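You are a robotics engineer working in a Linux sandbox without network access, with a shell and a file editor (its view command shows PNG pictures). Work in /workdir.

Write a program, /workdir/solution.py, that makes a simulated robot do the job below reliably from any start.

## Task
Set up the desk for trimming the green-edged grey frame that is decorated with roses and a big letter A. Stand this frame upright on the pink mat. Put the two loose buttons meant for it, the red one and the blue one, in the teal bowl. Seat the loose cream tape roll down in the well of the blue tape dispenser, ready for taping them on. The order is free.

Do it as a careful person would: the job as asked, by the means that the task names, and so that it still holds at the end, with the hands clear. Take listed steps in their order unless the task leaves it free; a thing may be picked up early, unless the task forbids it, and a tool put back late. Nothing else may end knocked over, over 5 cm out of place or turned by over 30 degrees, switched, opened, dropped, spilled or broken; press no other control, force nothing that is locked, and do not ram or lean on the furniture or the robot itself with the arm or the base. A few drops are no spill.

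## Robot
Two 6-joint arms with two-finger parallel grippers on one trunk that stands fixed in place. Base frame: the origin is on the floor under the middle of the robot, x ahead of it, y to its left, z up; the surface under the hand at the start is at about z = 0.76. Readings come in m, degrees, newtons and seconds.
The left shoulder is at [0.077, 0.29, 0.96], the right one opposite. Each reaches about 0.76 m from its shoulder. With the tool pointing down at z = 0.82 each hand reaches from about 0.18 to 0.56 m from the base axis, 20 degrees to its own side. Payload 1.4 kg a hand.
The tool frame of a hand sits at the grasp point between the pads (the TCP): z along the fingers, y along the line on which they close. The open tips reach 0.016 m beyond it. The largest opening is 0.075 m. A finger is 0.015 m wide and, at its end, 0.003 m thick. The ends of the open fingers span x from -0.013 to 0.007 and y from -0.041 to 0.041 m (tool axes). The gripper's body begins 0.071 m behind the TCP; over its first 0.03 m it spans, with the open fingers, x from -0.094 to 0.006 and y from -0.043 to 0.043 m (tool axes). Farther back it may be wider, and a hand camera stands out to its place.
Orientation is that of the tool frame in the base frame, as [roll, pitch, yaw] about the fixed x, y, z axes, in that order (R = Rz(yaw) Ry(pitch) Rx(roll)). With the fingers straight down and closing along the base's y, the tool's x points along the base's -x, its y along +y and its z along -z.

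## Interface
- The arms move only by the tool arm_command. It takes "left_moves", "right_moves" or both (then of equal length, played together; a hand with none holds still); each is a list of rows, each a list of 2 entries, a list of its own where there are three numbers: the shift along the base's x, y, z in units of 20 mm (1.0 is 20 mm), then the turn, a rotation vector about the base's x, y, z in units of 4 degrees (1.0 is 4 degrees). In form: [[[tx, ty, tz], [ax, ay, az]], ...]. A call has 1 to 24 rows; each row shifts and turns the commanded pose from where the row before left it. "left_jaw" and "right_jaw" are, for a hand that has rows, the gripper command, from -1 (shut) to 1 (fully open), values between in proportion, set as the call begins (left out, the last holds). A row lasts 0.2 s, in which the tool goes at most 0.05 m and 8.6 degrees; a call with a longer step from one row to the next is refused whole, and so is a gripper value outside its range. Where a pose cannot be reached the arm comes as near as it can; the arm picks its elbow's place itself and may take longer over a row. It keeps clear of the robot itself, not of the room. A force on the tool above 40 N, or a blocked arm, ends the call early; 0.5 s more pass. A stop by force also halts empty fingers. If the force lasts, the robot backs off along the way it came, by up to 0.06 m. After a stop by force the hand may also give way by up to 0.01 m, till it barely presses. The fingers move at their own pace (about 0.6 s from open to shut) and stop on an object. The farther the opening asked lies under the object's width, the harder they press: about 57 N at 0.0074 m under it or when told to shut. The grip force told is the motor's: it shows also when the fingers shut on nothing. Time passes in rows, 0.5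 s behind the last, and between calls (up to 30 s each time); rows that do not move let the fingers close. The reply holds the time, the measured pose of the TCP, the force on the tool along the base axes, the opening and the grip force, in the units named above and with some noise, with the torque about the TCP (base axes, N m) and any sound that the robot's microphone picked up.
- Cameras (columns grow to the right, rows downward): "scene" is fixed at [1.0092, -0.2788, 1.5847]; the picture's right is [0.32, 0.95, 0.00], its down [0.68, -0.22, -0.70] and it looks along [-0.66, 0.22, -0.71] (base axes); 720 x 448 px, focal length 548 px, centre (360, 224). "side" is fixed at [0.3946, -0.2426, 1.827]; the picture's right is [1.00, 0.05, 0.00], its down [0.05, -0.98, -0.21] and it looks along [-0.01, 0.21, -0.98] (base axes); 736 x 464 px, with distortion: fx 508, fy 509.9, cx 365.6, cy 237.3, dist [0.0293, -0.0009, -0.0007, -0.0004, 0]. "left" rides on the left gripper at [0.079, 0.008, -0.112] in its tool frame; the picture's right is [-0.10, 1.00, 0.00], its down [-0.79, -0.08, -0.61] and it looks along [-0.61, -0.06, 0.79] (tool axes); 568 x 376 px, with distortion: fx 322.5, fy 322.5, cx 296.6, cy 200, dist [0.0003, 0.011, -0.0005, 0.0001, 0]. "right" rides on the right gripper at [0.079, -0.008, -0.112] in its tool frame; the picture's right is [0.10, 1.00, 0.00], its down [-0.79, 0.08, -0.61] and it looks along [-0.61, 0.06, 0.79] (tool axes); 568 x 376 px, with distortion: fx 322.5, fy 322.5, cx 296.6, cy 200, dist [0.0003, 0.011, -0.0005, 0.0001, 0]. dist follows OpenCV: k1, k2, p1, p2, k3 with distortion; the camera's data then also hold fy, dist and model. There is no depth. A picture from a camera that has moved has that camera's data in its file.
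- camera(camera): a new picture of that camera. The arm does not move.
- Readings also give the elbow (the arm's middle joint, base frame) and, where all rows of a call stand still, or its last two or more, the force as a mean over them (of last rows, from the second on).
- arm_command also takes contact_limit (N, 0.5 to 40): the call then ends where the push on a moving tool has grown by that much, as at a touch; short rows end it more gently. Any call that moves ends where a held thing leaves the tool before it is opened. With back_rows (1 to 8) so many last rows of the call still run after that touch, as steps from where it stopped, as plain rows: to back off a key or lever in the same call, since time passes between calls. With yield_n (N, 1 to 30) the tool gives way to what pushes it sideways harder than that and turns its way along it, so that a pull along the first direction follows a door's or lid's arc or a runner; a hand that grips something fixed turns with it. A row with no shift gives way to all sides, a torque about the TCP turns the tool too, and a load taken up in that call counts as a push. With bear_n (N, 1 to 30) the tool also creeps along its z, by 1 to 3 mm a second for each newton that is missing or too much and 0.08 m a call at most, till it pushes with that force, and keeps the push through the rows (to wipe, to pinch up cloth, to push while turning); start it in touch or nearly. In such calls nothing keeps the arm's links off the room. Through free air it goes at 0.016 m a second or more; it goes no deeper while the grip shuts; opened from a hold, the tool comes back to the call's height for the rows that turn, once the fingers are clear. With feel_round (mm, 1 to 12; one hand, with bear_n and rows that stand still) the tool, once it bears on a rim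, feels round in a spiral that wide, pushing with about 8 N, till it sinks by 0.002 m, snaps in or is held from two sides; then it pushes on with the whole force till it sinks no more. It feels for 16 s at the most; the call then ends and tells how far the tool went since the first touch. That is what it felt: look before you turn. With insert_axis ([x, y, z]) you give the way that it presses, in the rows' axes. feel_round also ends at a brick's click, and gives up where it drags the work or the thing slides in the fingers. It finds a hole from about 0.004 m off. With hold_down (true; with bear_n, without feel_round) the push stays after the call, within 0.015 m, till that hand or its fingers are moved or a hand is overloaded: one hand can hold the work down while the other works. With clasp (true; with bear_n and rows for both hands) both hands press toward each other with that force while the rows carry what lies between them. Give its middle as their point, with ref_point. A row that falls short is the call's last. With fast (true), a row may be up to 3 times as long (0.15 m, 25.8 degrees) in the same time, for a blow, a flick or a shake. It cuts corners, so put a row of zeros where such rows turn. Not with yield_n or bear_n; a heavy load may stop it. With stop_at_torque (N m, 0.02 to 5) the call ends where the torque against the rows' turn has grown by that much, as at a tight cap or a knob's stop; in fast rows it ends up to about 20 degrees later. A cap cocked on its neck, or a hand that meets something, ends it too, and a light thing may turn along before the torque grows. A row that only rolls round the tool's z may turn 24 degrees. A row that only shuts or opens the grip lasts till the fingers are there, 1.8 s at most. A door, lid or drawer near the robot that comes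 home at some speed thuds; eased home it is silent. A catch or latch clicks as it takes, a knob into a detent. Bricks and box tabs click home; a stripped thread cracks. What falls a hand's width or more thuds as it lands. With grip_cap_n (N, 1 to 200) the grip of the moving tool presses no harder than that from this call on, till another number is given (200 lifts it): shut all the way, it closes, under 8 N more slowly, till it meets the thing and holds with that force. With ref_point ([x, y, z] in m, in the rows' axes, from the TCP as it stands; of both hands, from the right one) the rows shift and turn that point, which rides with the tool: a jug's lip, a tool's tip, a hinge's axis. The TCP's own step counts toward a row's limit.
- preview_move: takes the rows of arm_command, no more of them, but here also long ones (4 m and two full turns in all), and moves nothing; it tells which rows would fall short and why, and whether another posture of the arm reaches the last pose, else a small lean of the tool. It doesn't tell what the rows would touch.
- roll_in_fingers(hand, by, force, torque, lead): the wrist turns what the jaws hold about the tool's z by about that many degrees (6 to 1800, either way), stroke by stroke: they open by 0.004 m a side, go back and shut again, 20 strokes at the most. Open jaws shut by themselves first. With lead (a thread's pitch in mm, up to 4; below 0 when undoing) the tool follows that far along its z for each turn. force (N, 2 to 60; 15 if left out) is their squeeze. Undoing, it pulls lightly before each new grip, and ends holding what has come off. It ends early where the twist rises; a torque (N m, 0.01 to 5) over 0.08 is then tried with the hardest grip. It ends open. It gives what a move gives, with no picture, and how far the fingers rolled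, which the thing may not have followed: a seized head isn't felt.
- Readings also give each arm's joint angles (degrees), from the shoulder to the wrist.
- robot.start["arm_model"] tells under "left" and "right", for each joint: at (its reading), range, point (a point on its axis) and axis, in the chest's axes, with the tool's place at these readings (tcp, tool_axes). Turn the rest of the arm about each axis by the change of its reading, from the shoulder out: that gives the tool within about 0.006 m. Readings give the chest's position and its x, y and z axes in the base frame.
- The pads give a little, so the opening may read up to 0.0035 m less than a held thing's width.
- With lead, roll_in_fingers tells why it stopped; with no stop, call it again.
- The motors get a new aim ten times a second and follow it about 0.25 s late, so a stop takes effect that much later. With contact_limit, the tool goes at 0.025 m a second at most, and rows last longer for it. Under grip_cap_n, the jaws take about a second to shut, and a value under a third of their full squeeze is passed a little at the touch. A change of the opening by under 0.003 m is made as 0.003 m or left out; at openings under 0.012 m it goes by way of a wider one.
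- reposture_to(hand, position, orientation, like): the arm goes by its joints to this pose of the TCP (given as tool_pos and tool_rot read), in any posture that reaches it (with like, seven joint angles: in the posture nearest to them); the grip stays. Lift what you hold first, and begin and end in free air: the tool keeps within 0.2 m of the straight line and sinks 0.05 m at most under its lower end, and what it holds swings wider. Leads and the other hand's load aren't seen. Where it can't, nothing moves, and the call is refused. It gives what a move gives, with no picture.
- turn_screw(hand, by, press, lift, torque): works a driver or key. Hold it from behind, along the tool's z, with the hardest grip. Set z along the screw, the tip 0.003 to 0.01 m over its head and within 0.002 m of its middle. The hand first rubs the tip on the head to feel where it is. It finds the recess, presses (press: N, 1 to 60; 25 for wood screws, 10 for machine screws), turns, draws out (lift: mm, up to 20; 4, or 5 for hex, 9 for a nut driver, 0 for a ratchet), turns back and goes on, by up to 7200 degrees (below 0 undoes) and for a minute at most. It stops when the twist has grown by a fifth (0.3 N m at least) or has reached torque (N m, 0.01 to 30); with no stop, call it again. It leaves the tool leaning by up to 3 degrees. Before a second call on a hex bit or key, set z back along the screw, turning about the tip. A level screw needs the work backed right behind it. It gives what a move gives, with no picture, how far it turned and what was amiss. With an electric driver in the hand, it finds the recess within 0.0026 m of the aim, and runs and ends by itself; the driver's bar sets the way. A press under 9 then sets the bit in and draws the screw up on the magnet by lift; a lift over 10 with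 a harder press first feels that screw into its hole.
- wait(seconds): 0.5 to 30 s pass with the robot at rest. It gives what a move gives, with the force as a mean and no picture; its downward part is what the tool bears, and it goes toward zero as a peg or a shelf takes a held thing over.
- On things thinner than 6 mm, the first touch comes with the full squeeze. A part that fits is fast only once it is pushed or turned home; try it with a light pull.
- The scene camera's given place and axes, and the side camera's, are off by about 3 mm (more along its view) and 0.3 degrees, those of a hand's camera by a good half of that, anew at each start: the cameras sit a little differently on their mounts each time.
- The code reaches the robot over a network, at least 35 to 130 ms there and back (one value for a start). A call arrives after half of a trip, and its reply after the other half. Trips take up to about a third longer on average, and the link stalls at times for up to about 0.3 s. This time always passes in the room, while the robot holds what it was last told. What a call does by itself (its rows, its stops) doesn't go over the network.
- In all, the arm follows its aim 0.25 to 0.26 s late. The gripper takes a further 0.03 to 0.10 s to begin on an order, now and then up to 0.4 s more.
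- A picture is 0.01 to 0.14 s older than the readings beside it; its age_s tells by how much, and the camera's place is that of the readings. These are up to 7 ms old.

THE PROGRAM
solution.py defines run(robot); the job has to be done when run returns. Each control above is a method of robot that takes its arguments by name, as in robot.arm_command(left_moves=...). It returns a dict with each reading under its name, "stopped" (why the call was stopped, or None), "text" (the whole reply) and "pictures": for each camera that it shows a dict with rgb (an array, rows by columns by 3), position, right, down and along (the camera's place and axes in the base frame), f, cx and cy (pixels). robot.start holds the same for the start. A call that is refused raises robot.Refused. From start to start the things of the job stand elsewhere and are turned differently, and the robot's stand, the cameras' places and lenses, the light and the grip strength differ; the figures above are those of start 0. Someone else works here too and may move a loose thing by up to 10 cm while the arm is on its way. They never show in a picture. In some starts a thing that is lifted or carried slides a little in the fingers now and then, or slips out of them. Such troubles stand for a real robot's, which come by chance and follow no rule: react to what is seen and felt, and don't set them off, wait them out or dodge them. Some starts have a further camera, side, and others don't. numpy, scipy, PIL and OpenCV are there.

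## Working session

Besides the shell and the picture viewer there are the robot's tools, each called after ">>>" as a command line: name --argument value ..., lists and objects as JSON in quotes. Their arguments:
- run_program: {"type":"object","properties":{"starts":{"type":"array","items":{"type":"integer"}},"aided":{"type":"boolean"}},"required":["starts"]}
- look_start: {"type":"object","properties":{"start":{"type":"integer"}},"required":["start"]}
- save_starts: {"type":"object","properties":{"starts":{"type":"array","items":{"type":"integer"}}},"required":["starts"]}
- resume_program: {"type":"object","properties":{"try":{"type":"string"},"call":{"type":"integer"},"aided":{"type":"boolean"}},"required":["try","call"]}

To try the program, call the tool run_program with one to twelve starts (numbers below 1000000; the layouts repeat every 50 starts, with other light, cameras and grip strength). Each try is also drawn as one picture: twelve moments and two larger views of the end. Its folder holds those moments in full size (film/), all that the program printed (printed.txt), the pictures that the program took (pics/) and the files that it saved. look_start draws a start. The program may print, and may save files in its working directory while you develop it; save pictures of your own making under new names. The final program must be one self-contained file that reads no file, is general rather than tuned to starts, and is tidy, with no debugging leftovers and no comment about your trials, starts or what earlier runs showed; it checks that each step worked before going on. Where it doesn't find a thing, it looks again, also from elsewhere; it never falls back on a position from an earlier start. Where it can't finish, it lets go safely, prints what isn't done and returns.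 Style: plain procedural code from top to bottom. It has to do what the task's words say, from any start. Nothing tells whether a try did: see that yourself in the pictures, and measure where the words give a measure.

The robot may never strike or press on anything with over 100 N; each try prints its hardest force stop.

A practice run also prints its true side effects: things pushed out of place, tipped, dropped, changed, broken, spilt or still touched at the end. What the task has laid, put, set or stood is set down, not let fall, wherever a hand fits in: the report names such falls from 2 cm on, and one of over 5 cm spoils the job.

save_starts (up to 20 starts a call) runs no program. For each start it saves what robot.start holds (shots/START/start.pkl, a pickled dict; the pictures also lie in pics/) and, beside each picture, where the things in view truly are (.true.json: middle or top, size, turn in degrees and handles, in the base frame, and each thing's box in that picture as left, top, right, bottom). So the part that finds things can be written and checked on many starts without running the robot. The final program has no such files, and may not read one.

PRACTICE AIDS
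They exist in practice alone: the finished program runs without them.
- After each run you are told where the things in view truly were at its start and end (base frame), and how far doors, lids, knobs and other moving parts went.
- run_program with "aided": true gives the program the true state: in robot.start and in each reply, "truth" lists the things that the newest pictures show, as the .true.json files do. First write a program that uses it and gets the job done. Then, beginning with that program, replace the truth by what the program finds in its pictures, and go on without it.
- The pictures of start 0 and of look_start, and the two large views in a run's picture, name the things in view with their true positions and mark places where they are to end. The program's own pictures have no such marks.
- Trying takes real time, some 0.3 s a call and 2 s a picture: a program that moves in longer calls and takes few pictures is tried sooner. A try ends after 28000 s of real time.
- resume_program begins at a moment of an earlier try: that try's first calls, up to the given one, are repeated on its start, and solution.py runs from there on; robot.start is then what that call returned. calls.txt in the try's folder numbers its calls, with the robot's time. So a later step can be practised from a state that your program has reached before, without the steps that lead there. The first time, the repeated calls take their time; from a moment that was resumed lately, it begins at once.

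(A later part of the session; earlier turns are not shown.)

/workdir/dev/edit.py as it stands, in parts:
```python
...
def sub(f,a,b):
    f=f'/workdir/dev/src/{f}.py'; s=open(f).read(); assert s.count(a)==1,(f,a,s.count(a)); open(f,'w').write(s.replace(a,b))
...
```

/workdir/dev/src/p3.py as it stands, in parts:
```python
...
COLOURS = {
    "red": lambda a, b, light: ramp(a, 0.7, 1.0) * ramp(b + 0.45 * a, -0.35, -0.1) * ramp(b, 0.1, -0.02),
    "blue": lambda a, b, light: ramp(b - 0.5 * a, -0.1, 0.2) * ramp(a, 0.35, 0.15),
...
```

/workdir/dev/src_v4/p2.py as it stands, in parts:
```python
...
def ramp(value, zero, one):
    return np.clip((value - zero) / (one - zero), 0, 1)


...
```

```bash
cd /workdir/dev; cat src/p5.py; cat hooks.py
```

```text
# ---------------------------------------------------------------- keeping clear

STAND = np.vstack([block(span(0.04, 0.16, 0.02), span(-0.44, 0.44, 0.02), [0.82, 0.855]),
                   block([0.02, 0.06, 0.1], [-0.34, -0.3, -0.26, 0.26, 0.3, 0.34], span(0.87, 1.0, 0.02)),
                   block([-0.02], [-0.02, 0.02], span(0.87, 1.5, 0.02))])
FINGER_BALLS = 26


def arm_balls(hand, q, opening):
    """Centres and radii of balls that cover the gripper and the forearm."""
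    finger = [(0.003, 0.001, 0.011, 0.005), (-0.004, 0.001, 0.011, 0.005), (0.001, 0.003, 0, 0.007),
              (-0.01, 0.003, 0, 0.007), (0, 0.006, -0.017, 0.01), (-0.02, 0.006, -0.017, 0.01)]
    finger += [(x, 0.01, -0.038, 0.013) for x in (-0.002, -0.022, -0.042)]
    finger += [(x, 0.014, -0.063, 0.017) for x in (-0.004, -0.03, -0.055, -0.08)]
    balls = [(x, side * (opening / 2 + y), z, r) for x, y, z, r in finger for side in (-1, 1)]
    balls += [(x, y, -0.08, 0.026) for x in (-0.077, -0.044, -0.011) for y in (-0.028, 0, 0.028)]
    balls += [(-0.044, 0, z, 0.046) for z in (-0.12, -0.16, -0.2)]
    balls += [(0.087, 0.008 * SIDE[hand], -0.124, 0.022), (0.055, 0, -0.14, 0.018), (0.02, 0, -0.155, 0.018)]
    balls = np.array(balls)
    _, elbow, wrist = chain(hand, q + arms[hand]["error"][:6])
    forearm = elbow[..., None, :] + np.linspace(0, 1, 5)[:, None] * (wrist - elbow)[..., None, :]
    return np.concatenate([carry(true_pose(hand, q), balls[:, :3]), forearm], -2), np.r_[balls[:, 3], [0.055] * 5]


def obstacles(hand, *ignored, other_at=PARK):
    centres, radii = arm_balls(OTHER[hand], other_at, 0.075)
    shell = centres[:, None] + radii[:, None, None] * np.vstack([np.eye(3), -np.eye(3)])
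    parts = [STAND, state["clutter"], state["unsure"], shell.reshape(-1, 3)] + [body(name) for name in things if name not in ignored]
    return cKDTree(np.vstack(parts))


def clearance(hand, q, opening, tree, load=None, touching=False):
    """The least distance from the arm, and from the points that it carries, to the desk and the obstacles."""
    centres, radii = arm_balls(hand, q, opening)
    if load is not None:
        centres, radii = np.concatenate([centres, carry(true_pose(hand, q), load)], -2), np.r_[radii, np.zeros(len(load))]
    height = centres[..., 2] - DESK + 0.03 * touching * (np.arange(len(radii)) < FINGER_BALLS)
    return (np.minimum(tree.query(centres, distance_upper_bound=0.1)[0], height) - radii).min(-1).clip(max=0.045)


def elbow_room(hand, q):
    """From 0 to 1: how wide a berth the low parts of the arm give the clutter, whose thin parts may be unseen."""
    centres, radii = arm_balls(hand, q, 0.04)
    above = np.maximum(centres[..., 2] - radii - DESK - 0.18, 0)
    return ramp((room(state["aside"], centres) - radii + 3 * above).min(-1), -0.03, 0.1)


def travel(hand, goal, speed=0.16):
    """Go to the joint readings goal by a short way that keeps clear. False if there is none, or on a stop."""
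    name, grip = state["held"].get(hand, (None, None))
    if margin(goal) < -1 or (name and not holding(hand)):
        return False
    tree, start = obstacles(hand, name, other_at=joints(OTHER[hand])), joints(hand)
    load = None if name is None else carry(grip, MODELS[name]["body"][::1 + len(MODELS[name]["body"]) // 150])
    ends = clearance(hand, np.array([start, goal]), gap(hand), tree, load)
    for count, wildness in [(1, 0.0), (70, 1.0), (150, 2.0), (300, 3.0)]:
        size = wildness * rng.uniform(0.15, 1, (count, 1, 1))
        inner = start + np.sort(rng.uniform(0, 1, (count, 2, 1)), 1) * (goal - start)
        inner += size * (rng.normal(size=(count, 2, 6)) * [6, 6, 8, 9, 7, 7] + [0, -12, 0, 6, 0, 0])
        corners = np.concatenate([np.tile(start, (count, 1, 1)), inner.clip(LOW + 2, HIGH - 2), np.tile(goal, (count, 1, 1))], 1)
        ways = np.concatenate([np.linspace(corners[:, k], corners[:, k + 1], 13, axis=1) for k in range(3)], 1)
        places = true_pose(hand, ways)[..., :3, 3]
        steps = np.linalg.norm(np.diff(places, axis=1, prepend=places[:, :1]), axis=-1)
        steps += 0.002 * np.abs(np.diff(ways, axis=1, prepend=ways[:, :1])).max(-1)
        gone, free = steps.cumsum(1), clearance(hand, ways, gap(hand), tree, load)
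        wanted = np.minimum(ends[0] + 0.1 * gone, ends[1] + 0.1 * (gone[:, -1:] - gone)) - 0.004
        safe = (free >= np.minimum(wanted, 0.03 - 0.006 * wildness)).all(1)
        crowding = 1 - elbow_room(hand, ways)
        height = 0 if name is None else 8 * (places[..., 2] - places[:, [0, -1], 2].max(1, keepdims=True)).clip(0)
        cost = (steps * (1 + 6 * ramp(free, 0.03, 0) ** 2 + 2 * crowding + height)).sum(1)
        if safe.any() and (wildness or crowding.max() < crowding[0, [0, -1]].max() + 0.2):
            arrived = follow(hand, corners[np.argmin(np.where(safe, cost, np.inf)), 1:], speed)
            if name is None and np.abs(arms[hand]["aim"] - arms[hand]["drag"] - joints(hand)).max() > 1.5:
                arms[hand]["aim"] = joints(hand) + arms[hand]["drag"]
            return arrived
    return False


# ---------------------------------------------------------------- choosing grasps and places

DOWN = turn(Y, 180.0)
OPENING = {"frame": 0.058, "roll": 0.048, "red button": 0.04, "blue button": 0.04}
WIDTH = {"frame": (0.006, 0.032), "roll": (0.0145, 0.022), "red button": (0.014, 0.025), "blue button": (0.014, 0.025)}
HOME = {"frame": None, "roll": "dispenser", "red button": "bowl", "blue button": "bowl"}
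TIPS = block([-0.004, 0.007], [0.0], [0.016])
BACK = shift(-0.055 * Z)
RELEASE = 0.047


def lift(name):
    return shift((0.03 if name == "frame" else 0.05) * Z)


def tips_at(height, yaw, tilt):
    """Tool poses, tilted about the closing line, with the low part of the finger ends at a height over the origin."""
    T = turn(Z, yaw) @ DOWN @ turn(Y, tilt) @ shift(0.004 * np.tanh(tilt / 36)[:, None] * X - TIPS.mean(0))
    return shift((height - carry(T, TIPS)[..., 2].min(-1))[:, None] * Z) @ T


def grasps(name):
    """Tool poses, in the thing's axes, at which it can be held, and what each costs."""
    if name == "frame":
        table = np.array([(x, lean, flip) for lean in range(-90, 91, 15) for x in (-0.045, 0.053) for flip in (-90, 90)
                          if abs(lean) <= 15 or lean * x < 0], float)
        x, lean, flip = table.T
        T = BOARD @ shift(np.stack([x, 0.154 + 0 * x, 0.006 + 0 * x], 1)) @ turn(Z, lean) @ turn(X, 90.0) @ turn(Z, flip + 90)
        return T, 0.15 * (x > 0) + 0.3 * (lean / 90) ** 2
    if name == "roll":
        yaw, tilt = block([-90.0, 90.0], span(-60, 50, 10)).T
        return tips_at(ROLL_RADIUS + 0.01, yaw, tilt), 0.4 * (tilt / 45) ** 2 + 0.3 * (tilt / 45) ** 4
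    tilt = span(-36, 36, 12)
    return tips_at(0.0, 0.0, tilt), 1.5 * (tilt / 45) ** 2


def berth(name, T):
    """How far, up to 0.06 m, the thing at the poses T would keep from the clutter and the other things."""
    tree = cKDTree(np.vstack([state["clutter"]] + [body(other) for other in things if other != name]))
    points = MODELS[name]["body"]
    points = points[(points[:, 2] < 0.03) | (np.arange(len(points)) % 7 == 0)]
    return tree.query(carry(T, points), distance_upper_bound=0.06)[0].min(-1).clip(max=0.06)


def goals(name):
    """Poses at which the thing is to be let go, and what each costs."""
    if name == "frame":
        middle = PLAN[state["mat"] > 0].mean(0)
        spots_on_mat = PLAN[::2, ::2][state["mat"][::2, ::2] > 0.045]
        T = shift(spots_on_mat[:, None] + 0.002 * Z) @ turn(Z, span(0, 350, 10))
        T = T[room(state["mat"], carry(T, FEET)).min(-1) > 0.007]
        edge, free = room(state["mat"], carry(T, FEET)).min(-1), berth(name, T)
        costs = 2 * (ramp(edge, 0.022, 0.005) ** 2 + ramp(free, 0.028, 0.01) ** 2 + np.linalg.norm(T[:, :3, 3] - middle, axis=1))
        return T[free > 0.012], costs[free > 0.012]
    if name == "roll":
        return things["dispenser"] @ shift((RELEASE - ROLL_RADIUS) * Z) @ turn(Z, np.array([-90.0, 90.0])), np.zeros(2)
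    yaws, heights = span(0, 345, 15), [0.016, 0.025]
    yaw, heading, tilt, height = np.vstack([block(yaws, [0], [0], heights), block(yaws, yaws[::2], [16, 32, 46], heights)]).T
    T = things["bowl"] @ shift(height[:, None] * Z) @ turn(Z, heading) @ turn(X, tilt) @ turn(Z, yaw - heading)
    return T, 0.4 * (tilt / 32) ** 2 + 100 * (height - heights[0])


def stations(name, T):
    """The tool at the thing, lifted with it, and drawn back from it."""
    return np.stack([T, lift(name) @ T, T @ BACK], -3)


def ease(hand, name, T):
    """How well the joints reach the stations of the tool poses T: at most 1, and very low where they don't."""
    spare = margin(joints_for(hand, stations(name, T))).min(-1)
    return np.where(spare > 1.5, ramp(spare, 0, 16) - 0.5 * (1 + T[..., 2, 2]), -99)


def space(hand, name, T, opening, tree):
    """How well the arm keeps clear at the stations of the reachable tool poses T."""
    q = joints_for(hand, stations(name, T))
    free = clearance(hand, q, opening, tree, touching=True).min(-1)
    return np.where(free > 0.002, 1.5 * ramp(free, 0, 0.02) + 1.5 * elbow_room(hand, q[:, 0]), -99)


def blindness(hand, T, tree):
    """From 0 to 1: how much is in the way of the hand's camera as the tool comes up to the poses T."""
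    eyes, targets = (T @ BACK @ arms[hand]["mount"])[:, None, :3, 3], T[:, None, :3, 3]
    sight = eyes + span(0, 0.75, 0.075)[:, None] * (targets - eyes)
    return ramp(tree.query(sight, distance_upper_bound=0.03)[0].min(-1), 0.028, 0.014)


def best_places(hand, name, holds, places, costs):
    """For each hold (a tool pose in the thing's axes) the best of the places, and its score."""
    scores = np.array([ease(hand, name, places @ hold) - costs for hold in holds])
    order = np.argsort(-scores + rng.uniform(0, 0.15, scores.shape), axis=1)[:, :max(16, 300 // len(holds))]
    scores = np.take_along_axis(scores, order, 1)
    able = scores > -50
    tree = obstacles(hand, name, "dispenser" if name == "roll" else None)
    scores[able] += space(hand, name, (places[order] @ holds[:, None])[able], WIDTH[name][1] + 0.008, tree)
    return places[order[np.arange(len(holds)), scores.argmax(1)]], scores.max(1)


def sources(name):
    """Poses as from which the thing can be taken, and what each costs.

    Frame and roll turn a little to meet fingers that close askew. The roll and the buttons are the same all round.
    """
    if "button" in name:
        return things[name] @ turn(Z, span(0, 345, 15)), np.zeros(24)
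    if name == "frame":
        pivot, (yaw, lean, spin) = shift(0.048 * Y), block(span(-24, 24, 12), [0], [0]).T
    elif not resting_on(name):
        pivot, (yaw, lean, spin) = shift(0.04 * Z), block(span(-30, 30, 15), span(-24, 24, 12), span(-45, 45, 15)).T
    else:
        pivot, (yaw, lean, spin) = np.eye(4), np.zeros((3, 1))
    spun = shift(ROLL_RADIUS * Z) @ turn(X, spin) @ shift(-ROLL_RADIUS * Z)
    T = things[name] @ pivot @ turn(Z, yaw) @ turn(Y, lean) @ inverse(pivot) @ spun
    return T, np.abs(yaw) / 15 + np.abs(lean) / 10 + 0.4 * (spin / 45) ** 2


def plan_move(name, places, costs):
    """The best hand, grasp and place for moving a thing to one of the places, or None."""
    holds, hold_costs = grasps(name)
    starts, start_costs = sources(name)
    plans = []
    for hand in SIDE:
        T = starts[:, None] @ holds
        scores = ease(hand, name, T) - hold_costs - start_costs[:, None]
        scores += 0.3 * min(state["setbacks"].count(name), 3) * rng.uniform(-1, 1, scores.shape)
        able = scores > -50
        tree = obstacles(hand, name, resting_on(name))
        scores[able] += space(hand, name, T[able], OPENING[name], tree) - blindness(hand, T[able], tree)
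        picks = np.nonzero(scores.max(0) > -50)[0]
        if len(picks) and len(places):
            for k, place, score in zip(picks, *best_places(hand, name, holds[picks], places, costs)):
                start = scores[:, k].argmax()
                plans.append({"name": name, "hand": hand, "hold": holds[k], "place": place, "score": score + scores[start, k],
                              "skew": inverse(things[name]) @ starts[start]})
    return best_plan([plan for plan in plans if plan["score"] > -50])


def best_plan(plans):
    return max(plans, key=lambda plan: plan["score"], default=None)


def resting_on(name):
    return "dispenser" if name == "roll" and things[name][2, 3] > DESK + 0.006 else None


def free_places(name):
    """Poses on the bare desk at which the thing could be set down, and what each costs."""
    T = standing(*block(span(0.265, 0.615, 0.035), span(-0.32, 0.36, 0.04), span(0, 330, 30)).T)
    T = T[(room(state["desk"], T[:, :3, 3]) > 0.08) & (room(state["mat"], T[:, :3, 3]) == 0)]
    free = berth(name, T)
    costs = 2 * np.linalg.norm(T[:, :3, 3] - things[name][:3, 3], axis=1) - 0.7 * ramp(free, 0.03, 0.06)
    return T[free > 0.03], costs[free > 0.03]


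def stopovers(name):
    """Free places from which one of the hands could take the thing to its goal."""
    T, free_costs = free_places(name)
    holds, hold_costs = grasps(name)
    places, costs = goals(name)
    onward = np.full(len(T), -99.0)
    for hand in SIDE if len(places) and len(T) else ():
        for hold, score in zip(holds, best_places(hand, name, holds, places, costs)[1] - hold_costs):
            if score > -50:
                onward = np.maximum(onward, ease(hand, name, T @ hold) + score)
    return T[onward > -50], (free_costs - onward)[onward > -50]


from lib import *
def install(g):
    np=g['np']; state=g['state']; things=g['things']
    def tru(name):
        T=state['robot'].truth
        if not T: return None
        k={'frame':'decorated letter frame','bowl':'bead bowl','roll':'tape roll','dispenser':'tape dispenser'}.get(name,'button')
        return [t for t in T if t['name']==k]
    def fmt(name,T):
        c={'roll':[0,0,0.0255],'dispenser':[-0.007,0,0.028],'frame':[0,0,0.069],'bowl':[0,0,0.023]}.get(name,[0,0,0.002]); P=T[:3,:3]@c+T[:3,3]; yaw=np.degrees(np.arctan2(T[1,0],T[0,0]))
        s=f'{(P*1e3).round(1)} yaw {yaw:.0f}'; t=tru(name)
        if t:
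            t=min(t,key=lambda t:np.linalg.norm(P-t['centre'])); a=(yaw-t['yaw']-90*(name=='dispenser')+90)%180-90
            s+=f" err {((P-t['centre'])*1e3).round(1)}"+('' if 'b' in name else f' {a:.1f}')
        return s
    def note(tag,*a):
        if tag=='plan': p=a[0]; say('PLAN',p['name'],p['hand'],'final' if p['final'] else 'STOPOVER',f"{p['score']:.1f}",'place',p['place'][:3,3],'skew',np.degrees(g['untwist'](p['skew'])[3:]).round(),'q',g['joints_for'](p['hand'],things[p['name']]@p['skew']@p['hold']).round(),g['joints_for'](p['hand'],p['place']@p['hold']).round())
        elif len(a)>2 and np.shape(a[1])==(4,4): say(tag,a[0],fmt(a[0],a[1]),np.round(a[2],2),*[(np.asarray(x)*1e3).round(1) if isinstance(x,np.ndarray) else x for x in a[3:]])
        elif tag in ('near','down','blocked','step') and isinstance(a[0],np.ndarray) and tru('roll') and tru('dispenser'):
            D=tru('dispenser')[0]; t=g['turn'](g['Z'],-D['yaw']-90.0)[:3,:3]@(np.array(tru('roll')[0]['centre'])-D['centre'])-[0.007,0,-0.028]
            say(('  ' if tag=='step' else '')+tag,*[(np.asarray(x)*1e3).round(1) for x in a],'true',(t*1e3).round(1),'strip',[t.get('foot_top_z') for t in state['robot'].truth if t['name']=='tape strip'])
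        else: say(tag,*[(np.asarray(x)*1e3).round(1) if isinstance(x,(np.ndarray,float)) else x for x in a])
    g['note']=note
    look0=g['look']
    def look(c):
        p=look0(c)
        if c in g['SIDE']: say(f"  pic#{getattr(state['robot'],'i',0) if isinstance(state['robot'],Replay) else len(state['robot'].log)}",c[0],'' if p['placed'] else 'UNPLACED',f"q={p['quality']:.2f} a={p['area']*1e4:.0f} chi={p.get('chi',-1):.0f}",(p.get('miss',np.zeros(6))*[1e3,1e3,1e3,57,57,57]).round(1))
        return p
    g['look']=look
    travel0=g['travel']
    def travel(*a,**k):
        ok=travel0(*a,**k)
        if not ok: say('TRAVEL FAILED',a)
        return ok
    g['travel']=travel
def inject(g,robot,names):
    """practice only: open the fingers once in mid-carry, then shut them again, as if the thing had slipped"""
    state=g['state']; left=set(names); r=np.random.default_rng(int(np.asarray(robot.start['pictures']['scene']['rgb']).sum()))
    send0,travel0=g['send'],g['travel']; armed=[None]
    slide0=g['slide']
    def slide(hand,*a,**k):
        name=state['held'].get(hand,(None,))[0]
        if f'lift {name}' in left: left.discard(f'lift {name}'); armed[0]=name
        return slide0(hand,*a,**k)
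    g['slide']=slide
    def travel(hand,*a,**k):
        name=state['held'].get(hand,(None,))[0]
        if name in left: left.discard(name); armed[0]=name
        return travel0(hand,*a,**k)
    def send(hand,aims,**o):
        if armed[0] is None: return send0(hand,aims,**o)
        name,armed[0]=armed[0],None; k=int(r.uniform(0.05,0.45)*len(aims))+1; w=g['gap'](hand)+(0.03 if name=='frame' else 0.006)
        ok=send0(hand,aims[:k]); say('INJECT',name,'at',g['tool'](hand)[:3,3])
        return ok and send0(hand,aims[k:],**{hand+'_jaw':w/0.0375-1}) and send0(hand,aims[[-1,-1]],**{hand+'_jaw':-1.0})
    g['travel'],g['send']=travel,send
PARTS=['p1','p2','p3','p4','p5','p6']
def dev_run(robot):
    g={}; load_parts(g,PARTS); install(g); robot=Rec(robot)
    if os.path.exists('/workdir/dev/inject.txt'): inject(g,robot,open('/workdir/dev/inject.txt').read().strip().split(','))
    open('source.py','w').write(source(PARTS)); t=time.process_time()
    try: g['run'](robot)
    finally: robot.dump(); say('cpu',time.process_time()-t)
```

```bash
cd /workdir/dev; cat src/p6.py
```

```text
# ---------------------------------------------------------------- keeping track of the things

SURVEY = np.array([[-24.0, -10, 97, 75, 56, 108], [42, 10, 72, 82, 100, 30], [36, -28, 109, 74, 117, -96]])
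LIKELY, SURE = 0.85, 1.1


def note(*words):
    pass


def fit_here(name, pictures):
    return refine(MODELS[name], pictures, things[name], [0.004, 0.004, 0, 0, 0, 0.05 * (len(MODELS[name]["yaws"]) > 1)])


def fit_on_desk(name, pictures, around, reach):
    """The best fit on the free desk.

    Chance likenesses are common for a button, and where few of the pictures see the place, so such fits count for less.
    """
    taken = np.vstack([state["clutter"]] + [body(other) for other in things if other != name])
    T, score = search(MODELS[name], pictures, around, reach, taken[taken[:, 2] < DESK + 0.024], keep=3 if reach[0] < 0.2 else 6)
    views = judge(MODELS[name], pictures, T[None])[1][0]
    return T, score - 0.25 * ("button" in name) - 0.6 * ramp(views / len(pictures), 0.3, 0)


def fit_at_home(name, pictures):
    """The best fit of a button in the bowl, or of the roll seated in the dispenser or caught higher up in it."""
    if name != "roll":
        return search(MODELS[name], pictures, things["bowl"][:2, 3], (0.024, 0.024), rest=shift(0.007 * Z))
    under = things["dispenser"] @ turn(Z, 90.0) @ shift(-ROLL_RADIUS * Z)
    caught, score = refine(MODELS["roll"], pictures, under @ shift(BRINK * Z), [0.001, 0.004, 0.002, 0, 0, 0.02])
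    return best_of([refine(SEATED_ROLL, pictures, under @ shift(SEAT * Z), [0.001, 0.001, 0.0005, 0, 0, 0.01]),
                    (caught, score + 0.2)])


def done(name):
    if name not in things or HOME[name] not in [None, *things]:
        return False
    T = things[name]
    if name == "frame":
        return "mat" in state and T[2, 2] > 0.95 and room(state["mat"], carry(T, FEET * 0.9)).min() > 0
    place = carry(inverse(things[HOME[name]]) @ T, np.array([ROLL_RADIUS * Z]))[0]
    if name == "roll":
        return np.hypot(*place[:2]) < 0.006 and place[2] < SEAT + 0.008
    return np.hypot(*place[:2]) < 0.036


def put_away(name):
    return HOME.get(name) is not None and done(name)


def lose(name):
    """Forget a thing. Till the next survey the arms keep off the place under where it last was."""
    points = body(name)
    state["unsure"] = np.vstack([state["unsure"], points + (DESK - points[:, 2].min()) * Z])
    del things[name]


def find(name, pictures, unhidden):
    """Look for a thing all over the desk, at its goal and at its last place. Forget it if it is nowhere.

    unhidden are the pictures without what the larger things may hide.
    """
    middle, reach = ((0.53, 0.0), (0.36, 0.52)) if state["mapped"] else ((0.47, 0.0), (0.32, 0.52))
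    fits = [fit_on_desk(name, unhidden, middle, reach)]
    if HOME.get(name) in things:
        T, score = fit_at_home(name, pictures)
        fits.append((T, score + (0.35 if done(name) else -0.3)))
    if name in things and not put_away(name):
        T, score = fit_here(name, unhidden)
        fits.append((T, score + 0.2))
    things[name], score = best_of(fits)
    note("find", name, things[name], [fit[1] for fit in fits])
    if score < SURE:
        del things[name]


def refit(name, pictures, close=True):
    """Follow a thing with new pictures. False if they show it neither at its place nor near it.

    Unless they are close views, they only tell whether someone has moved it.
    """
    here = there = fit_here(name, pictures)
    if here[1] < (1.45 if close else SURE):
        there = fit_on_desk(name, pictures, things[name][:2, 3], (0.125, 0.125))
    moved = there[1] > max(SURE, here[1] + (0.15 if close else 0.4))
    if close or moved or here[1] < SURE:
        note("refit", name, (there if moved else here)[0], [here[1], there[1]], moved)
    if moved or (close and here[1] > LIKELY):
        things[name] = (there if moved else here)[0]
    return moved or here[1] > LIKELY


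def moved_since(before):
    return any(np.abs(carry(before[name], MODELS[name]["body"]) - body(name)).max() > 0.015 for name in before if name in things)


def watch(fixed, *busy):
    """Check with the fixed cameras' pictures whether the things at rest are where they were."""
    for name in things:
        in_view = judge(MODELS[name], fixed, things[name][None])[1] > 0.4
        if in_view and name not in busy and not put_away(name) and not resting_on(name):
            refit(name, fixed, close=False)


def park(hand):
    return np.abs(joints(hand) - PARK).max() < 3 or travel(hand, PARK, 0.2)


def map_grain():
    """Take the scene camera's view of the desk as the map, and lay the side camera's onto it."""
    scene = look("scene")
    state["fixed"]["scene"] = scene["pose"]
    add_to_map(scene)
    if "side" in state["robot"].start["pictures"]:
        side = look("side")
        if register(side, np.array([0.006] * 3 + [0.01] * 3)) is not None:
            state["fixed"]["side"] = side["pose"]
            add_to_map(side)


def survey(wander=0.0):
    """Look the desk over with all cameras, and find everything anew."""
    first, pictures = not state["fixed"], []
    for hand in SIDE:
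        park(hand)
    if first:
        map_grain()
        for hand in SIDE:
            pictures.append(unpack(state["robot"].start["pictures"][hand]))
            place_hand_picture(hand, pictures[-1])
    for hand in SIDE:
        for q in SURVEY + wander * rng.normal(size=SURVEY.shape) * [12, 4, 4, 2, 8, 15]:
            if travel(hand, q.clip(LOW + 4, HIGH - 4), 0.2):
                pictures.append(look(hand))
        park(hand)
    pictures = [picture for picture in pictures if picture["placed"]]
    for picture in pictures if first else ():
        add_to_map(picture)
    pictures += fixed_views()
    state["unsure"] = NOTHING
    if not state["mapped"]:
        state["clutter"] = NOTHING
    unhidden = pictures
    for name in MODELS:
        find(name, pictures, unhidden)
        if name in things and "button" not in name:
            unhidden = [without(picture, body(name)) for picture in unhidden]
    if things and not state["mapped"]:
        state["mapped"] = map_desk(pictures) and len(things) == len(MODELS)


# ---------------------------------------------------------------- taking and placing

def holding(hand):
    return hand in state["held"] and WIDTH[state["held"][hand][0]][0] < gap(hand) < WIDTH[state["held"][hand][0]][1]


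def close_view(hand):
    """A picture from the hand once the arm has come to rest, which takes longer when it is stretched."""
    send(hand, np.tile(arms[hand]["aim"], (5 if joints(hand)[2] < 50 else 1, 1)))
    return look(hand)


def approach(plan):
    """Bring the open fingers round the thing. False if the plan no longer holds."""
    name, hand, before = plan["name"], plan["hand"], dict(things)

    def target():
        return things[name] @ plan["skew"] @ plan["hold"]

    def as_planned(fixed):
        if not refit(name, [close_view(hand)] + (fixed if name == "frame" else [])):
            lose(name)
        return name in things and not moved_since(before)

    set_fingers(hand, OPENING[name])
    if not travel(hand, joints_for(hand, target() @ BACK)):
        return False
    fixed = fixed_views()
    watch(fixed, name)
    if not as_planned(fixed):
        return False
    hover = shift(0.009 * (name != "frame") * Z)
    for _ in range(3):
        if not (slide(hand, hover @ target() @ shift(-0.028 * Z), exact=False) and slide(hand, hover @ target(), 0.04)):
            return False
        if not as_planned(fixed_views() if name == "frame" else []):
            return False
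        if name == "frame":
            return trim(hand, target(), 0.003)
        trim(hand, hover @ target(), 0.002 if name == "roll" else 0.0015)
        height = sink(hand, target(), 0.0 if name == "roll" else 0.007)
        miss = (inverse(target()) @ tool(hand))[:3, 3]
        note("down", height, miss)
        if abs(miss[0]) < 0.004 and (abs(height) < 0.004 if name == "roll" else height < 0.0055):
            return True
    return False


def regauge(hand, pictures):
    """Measure how the frame or the roll sits in the fingers, where it may have slid."""
    name, grip = state["held"][hand]
    T = pictures[0]["pose"] @ inverse(arms[hand]["mount"])
    sway = [0.04, 0.04, 0.04] if name == "frame" else [0.015, 0, 0.015]
    firm = refine(MODELS[name], pictures, T @ grip, np.r_[0.0007, 0.0015, 0.0007, sway], T)
    slid = refine(MODELS[name], pictures, T @ grip, np.r_[0.006, 0.0015, 0.006, sway * np.array([1, 3, 1])], T)
    fit, score = slid if slid[1] > firm[1] + 0.08 else firm
    note("regauge", name, fit, [firm[1], slid[1]], untwist(inverse(T) @ fit @ inverse(grip)))
    if score > 0.7:
        state["held"][hand] = name, inverse(T) @ fit
    return score > 0.7


def take(plan):
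    name, hand = plan["name"], plan["hand"]
    if not approach(plan):
        return False
    set_fingers(hand, 0.0, 2, grip_cap_n=200)
    grip = inverse(tool(hand)) @ things[name] @ plan["skew"]
    state["held"][hand] = name, shift(-(grip @ plan["hold"])[1, 3] * Y) @ grip
    note("took", name, hand)
    return holding(hand) and slide(hand, lift(name) @ tool(hand), 0.06) and holding(hand)


def tool_for(hand, place):
    return place @ inverse(state["held"][hand][1])


def new_place(plan, places, costs):
    """Give the plan the best of the places for the thing as it is held now. False if none will do."""
    if not len(places):
        return False
    hold = inverse(state["held"][plan["hand"]][1])
    (plan["place"],), (score,) = best_places(plan["hand"], plan["name"], hold[None], places, costs)
    return score > -50


def bring(plan):
    """Carry the held thing over its place, choosing a new one if things were moved meanwhile. Gives views from there."""
    name, hand = plan["name"], plan["hand"]
    home = HOME[name] if plan["final"] else None
    for _ in range(3):
        before = {other: things[other] for other in things if other != name}
        over = lift(name) @ plan["place"]
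        ways = [joints_for(hand, T) for T in (tool_for(hand, over), over @ plan["hold"])]
        if not any(travel(hand, q, 0.13) for q in ways) or not holding(hand):
            return None
        pictures = [close_view(hand)] + fixed_views()
        held = carry(tool(hand) @ state["held"][hand][1], MODELS[name]["body"])
        unhidden = [without(picture, held) for picture in pictures]
        watch(unhidden[1:], name, home)
        if home and not refit(home, unhidden[:1] if home == "dispenser" else unhidden):
            if not refit(home, unhidden[1:], close=False) or not moved_since(before):
                lose(home)
                return None
        if not moved_since(before):
            if home:
                plan["place"] = things[home] @ inverse(before[home]) @ plan["place"]
            return pictures
        if not new_place(plan, *(goals(name) if plan["final"] else free_places(name))):
            return None
    return None


def back_off(hand):
    for away in (tool(hand) @ BACK, tool(hand) @ shift(-0.035 * Z), shift(0.04 * Z) @ tool(hand)):
        if margin(line(hand, tool(hand), away)).min() > -3:
            return slide(hand, away, exact=False)
    return False


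def let_go(hand, opening):
    """Open the fingers and draw them back along their length. Where they are hemmed in, open them a little higher."""
    name, grip = state["held"].pop(hand)
    for _ in range(4):
        things[name] = tool(hand) @ grip
        set_fingers(hand, opening, 2)
        if gap(hand) > opening - 0.005:
            break
        set_fingers(hand, 0.0, 2)
        slide(hand, shift(0.006 * Z) @ tool(hand))
    back_off(hand)


def set_down(plan):
    """Stand the held thing on the desk or the mat."""
    name, hand = plan["name"], plan["hand"]
    pictures = bring(plan)
    if not pictures:
        return False
    if "button" not in name:
        regauge(hand, pictures)
    place = plan["place"]
    trim(hand, tool_for(hand, shift(0.014 * Z) @ place), 0.003)
    height = sink(hand, tool_for(hand, place), 0.004)
    note("down", height)
    if not holding(hand) or height > 0.016:
        return False
    let_go(hand, OPENING[name])
    T = things[name]
    things[name] = shift((place[2, 3] - DESK) * Z) @ standing(T[0, 3], T[1, 3], np.degrees(np.arctan2(T[1, 0], T[0, 0])))
    if not refit(name, [close_view(hand)] + fixed_views()):
        lose(name)
    return name in things


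def drop_in_bowl(plan):
    name, hand = plan["name"], plan["hand"]
    if not bring(plan):
        return False
    trim(hand, tool_for(hand, shift(0.035 * Z) @ plan["place"]), 0.003)
    height = sink(hand, tool_for(hand, plan["place"]))
    note("down", height)
    if not holding(hand) or height > 0.012:
        return False
    let_go(hand, gap(hand) + 0.011)
    things[name], score = fit_at_home(name, [close_view(hand)] + fixed_views())
    note("in bowl", name, things[name], [score])
    if score < LIKELY:
        lose(name)
    return name in things


def axle(hand):
    """Where the middle of the held roll lies in the dispenser's axes."""
    return carry(inverse(things["dispenser"]) @ tool(hand) @ state["held"][hand][1], np.array([ROLL_RADIUS * Z]))[0]


def feel_in(plan, aim):
    """Lower the roll into the well, aiming a little off by aim. True if its axle ends in the slots or on their brink.

    The fingers' ends stay over the walls. Where the roll brushes the tape that lies out to the cutter, it only goes down.
    """
    hand = plan["hand"]
    middle = carry(state["held"][hand][1], np.array([ROLL_RADIUS * Z]))[0]

    def lower_to(height, gain=0.8):
        steer(hand, carry(things["dispenser"], np.array([[*aim, height]]))[0], middle, gain)
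        note("step", axle(hand))

    trim(hand, tool_for(hand, shift((0.1 - RELEASE) * Z) @ plan["place"]), 0.003)
    for upper, lower in ((0.094, 0.087), (0.079, 0.071)):
        lower_to(upper)
        lower_to(lower)
        if lower < 0.08 and axle(hand)[2] > 0.077:
            return False
        for _ in range(4):
            close_view(hand)
            if np.hypot(*axle(hand)[:2] - aim) < 0.0012:
                break
            lower_to(axle(hand)[2])
        note("near", axle(hand))
    tips = carry(tool(hand), TIPS)[:, 2].min() - DESK - axle(hand)[2]
    depth = np.clip(WALL_TOP + 0.005 - tips, RELEASE, WALL_TOP)
    lower_to(0.062, 0.5)
    if abs(axle(hand)[2] - BRINK) > 0.002:
        lower_to(max(depth, 0.053), 0.0)
    if abs(axle(hand)[2] - BRINK) > 0.002:
        lower_to(max(depth, axle(hand)[2] - 0.007), 0.0)
    note("down", axle(hand), tips)
    return axle(hand)[2] < WALL_TOP or (axle(hand)[2] < BRINK + 0.0035 and abs(axle(hand)[0] + 0.0003) < 0.0023)


def settle(hand):
    """Ease the grip so that the axle drops home. If one of its ends hangs on a wall, nudge the roll to either side."""
    across = things["dispenser"][:3, 1]
    centred = shift(-axle(hand)[1] * across) @ tool(hand)
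    set_fingers(hand, ROLL_WIDTH + 0.006, 2)
    for side in np.sign(axle(hand)[1]) * np.array([-1, 1]):
        things["roll"], score = fit_at_home("roll", [close_view(hand)])
        note("loose", "roll", things["roll"], [score])
        if done("roll") or not slide(hand, shift(0.0055 * side * across) @ centred, 0.02, exact=False):
            break


def seat_roll(plan):
    hand = plan["hand"]
    for aim in np.array([(-1, 0), (-1.3, 1.2), (-1, -1.2), (-1.3, 0), (-1, 2.2), (-1.3, -2.2)]) / 1000:
        pictures = bring(plan)
        if not pictures:
            return False
        regauge(hand, pictures)
        if feel_in(plan, aim) and holding(hand):
            settle(hand)
            let_go(hand, 0.036)
            things["roll"], score = fit_at_home("roll", [close_view(hand)] + fixed_views())
            note("seated", "roll", things["roll"], [score])
            if score < SURE:
                lose("roll")
            return done("roll")
        note("blocked", axle(hand))
        slide(hand, shift((0.1 - axle(hand)[2]) * Z) @ tool(hand), exact=False)
    return False


def free_hand(plan):
    """After a setback: set down what the hand still holds, open it and draw it back."""
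    name, hand = plan["name"], plan["hand"]
    plan = dict(plan, final=False)
    for _ in range(2):
        if holding(hand):
            things[name] = tool(hand) @ state["held"][hand][1]
            if new_place(plan, *free_places(name)):
                set_down(plan)
    if holding(hand):
        held = carry(tool(hand) @ state["held"][hand][1], MODELS[name]["body"])
        sink(hand, shift((DESK - held[:, 2].min()) * Z) @ tool(hand))
    if hand in state["held"]:
        let_go(hand, OPENING[name])
        lose(name)
    elif tool(hand)[2, 3] < DESK + 0.2:
        back_off(hand)


# ---------------------------------------------------------------- the job

JOBS = {"roll": "the tape roll is not seated in the dispenser", "frame": "the frame does not stand on the mat",
        "red button": "the red button is not in the bowl", "blue button": "the blue button is not in the bowl"}


def next_plan(names):
    """An easy move of one of the things to its goal, else the best move there is, perhaps to a stopover."""
    plans = []
    for name in names:
        plan = plan_move(name, *goals(name))
        if plan and plan["score"] > 5:
            return dict(plan, final=True)
        plans += [dict(plan, final=True)] if plan else []
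    for name in names:
        made = state["stopovers"].count(name)
        plan = plan_move(name, *stopovers(name)) if made < 4 else None
        plans += [dict(plan, final=False, score=plan["score"] / 2 - 1 - made)] if plan else []
    return best_plan(plans)


def carry_out(plan):
    if not park(OTHER[plan["hand"]]) or not take(plan):
        return False
    if not plan["final"]:
        state["stopovers"].append(plan["name"])
    if plan["name"] == "frame" or not plan["final"]:
        return set_down(plan)
    return seat_roll(plan) if plan["name"] == "roll" else drop_in_bowl(plan)


def begin(robot):
    things.clear()
    state.clear()
    state.update(robot=robot, reply=robot.start, fixed={}, held={}, setbacks=[], stopovers=[], mapped=False,
                 clutter=NOTHING, unsure=NOTHING, aside=np.ones(PLAN.shape[:2]))
    state["map"], state["weight"] = np.zeros((2,) + GRID.shape[:2], np.float32)
    for hand in SIDE:
        read = pose(Rotation.from_euler("xyz", robot.start[hand + "_tool_rot"], degrees=True).as_matrix(),
                    robot.start[hand + "_tool_pos"])
        arms[hand] = {"aim": joints(hand), "drag": np.zeros(6), "seen_at": joints(hand), "error": np.zeros(18),
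                      "doubt": np.diag(ERROR_SPREAD**2),
                      "mount": inverse(read) @ unpack(robot.start["pictures"][hand])["pose"]}


def run(robot):
    begin(robot)
    surveys = 0
    for _ in range(30):
        open_jobs = [name for name in JOBS if not done(name)]
        plan = None
        if len(things) == len(MODELS) or surveys > 1:
            plan = next_plan([name for name in open_jobs if name in things and HOME[name] in [None, *things] and "mat" in state])
        if plan:
            note("plan", plan)
            surveys = 0
            if not carry_out(plan):
                note("setback")
                state["setbacks"].append(plan["name"])
                free_hand(plan)
        elif surveys < (3 if open_jobs else 1):
            survey(wander=float(surveys > 0))
            surveys += 1
        else:
            break
    for hand in SIDE:
        park(hand)
    left = [JOBS[name] for name in JOBS if not done(name)]
    print("Not done: " + "; ".join(left) + "." if left else "Done.")
```

```bash
cd /workdir/dev; cp -r src src_v5; cat edit.py; python3 - <<'E'
from edit import *
sub('p3','"red": lambda a, b, light: ramp(a, 0.7, 1.0) * ramp(b + 0.45 * a, -0.35, -0.1) * ramp(b, 0.1, -0.02),','"red": lambda a, b, light: ramp(a, 0.45, 0.7) * ramp(a + b, 0.15, 0.4) * ramp(b, 0.1, -0.02),')
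E
cat lib.py | head -80; cat show.sh
```

```text
import re
def sub(f,a,b):
    f=f'/workdir/dev/src/{f}.py'; s=open(f).read(); assert s.count(a)==1,(f,a,s.count(a)); open(f,'w').write(s.replace(a,b))
def swap(f,name,new):
    f=f'/workdir/dev/src/{f}.py'; s=open(f).read(); m=re.search(r'^def '+name+r'\(.*?(?=^\n\n|\Z)',s,re.S|re.M); open(f,'w').write(s[:m.start()]+new.lstrip('\n')+s[m.end():])
import sys, os, glob, pickle, time
sys.path.insert(0,'/workdir/dev')
def source(parts): return ''.join(open(f'/workdir/dev/src/{p}.py').read() for p in parts)
def load_parts(g, parts):
    for p in parts:
        f=f'/workdir/dev/src/{p}.py'; exec(compile(open(f).read(),f,'exec'),g)
import numpy as np
np.set_printoptions(precision=3,suppress=True,linewidth=200)
class Rec:
    def __init__(s,robot): s.r=robot; s.start=robot.start; s.Refused=robot.Refused; s.log=[]; s.truth=robot.start.get('truth')
    def __getattr__(s,n):
        f=getattr(s.r,n)
        def call(**kw):
            rep=f(**kw); s.log.append((n,kw,rep))
            if rep.get('truth'): s.truth=rep['truth']
            if n!='camera':
                h='left' if 'left_moves' in kw else 'right'; o={k:v for k,v in kw.items() if not k.endswith('_moves')}
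                say(f"  #{len(s.log)} t={rep['time']:.1f} {h[0]} n={len(kw.get(h+'_moves',[]))}",o or '',rep[h+'_tool_pos'],'F',rep[h+'_contact_force'],'gap',rep[h+'_finger_gap'],rep[h+'_grasp_force'],rep['stopped'] or '',[v for k,v in rep.items() if 'sound' in k or 'hear' in k] or '')
            return rep
        return call
    def dump(s): pickle.dump((s.start,s.log),open('log.pkl','wb'))
class Done(Exception): pass
class Replay:
    class Refused(Exception): pass
    def __init__(s,run):
        s.start,s.log=pickle.load(open(glob.glob(f'/workdir/runs/{run}/log.pkl')[0],'rb')); s.i=0; s.truth=s.start.get('truth')
    def __getattr__(s,n):
        def call(**kw):
            if s.i>=len(s.log) or s.log[s.i][0]!=n: raise Done(s.i)
            s.i+=1; rep=s.log[s.i-1][2]
            if rep.get('truth'): s.truth=rep['truth']
            return rep
        return call
SAY=['say.txt']
def say(*a):
    if SAY[0] is None: print(*a)
    else:
        with open(SAY[0],'a') as f: print(*a,file=f)
#!/bin/bash
# show.sh run [pattern-from] [pattern-to]
sed -e 's/stopped in row/STOP/; s/ (left hand)//; s/ (right hand)//; s/right_jaw/jaw/; s/left_jaw/jaw/; s/.grip_cap_n.: 200, //' /workdir/runs/$1/say.txt | sed -n "/${2:-.}/,/${3:-ZZZ}/p" | cut -c1-${W:-150}
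```

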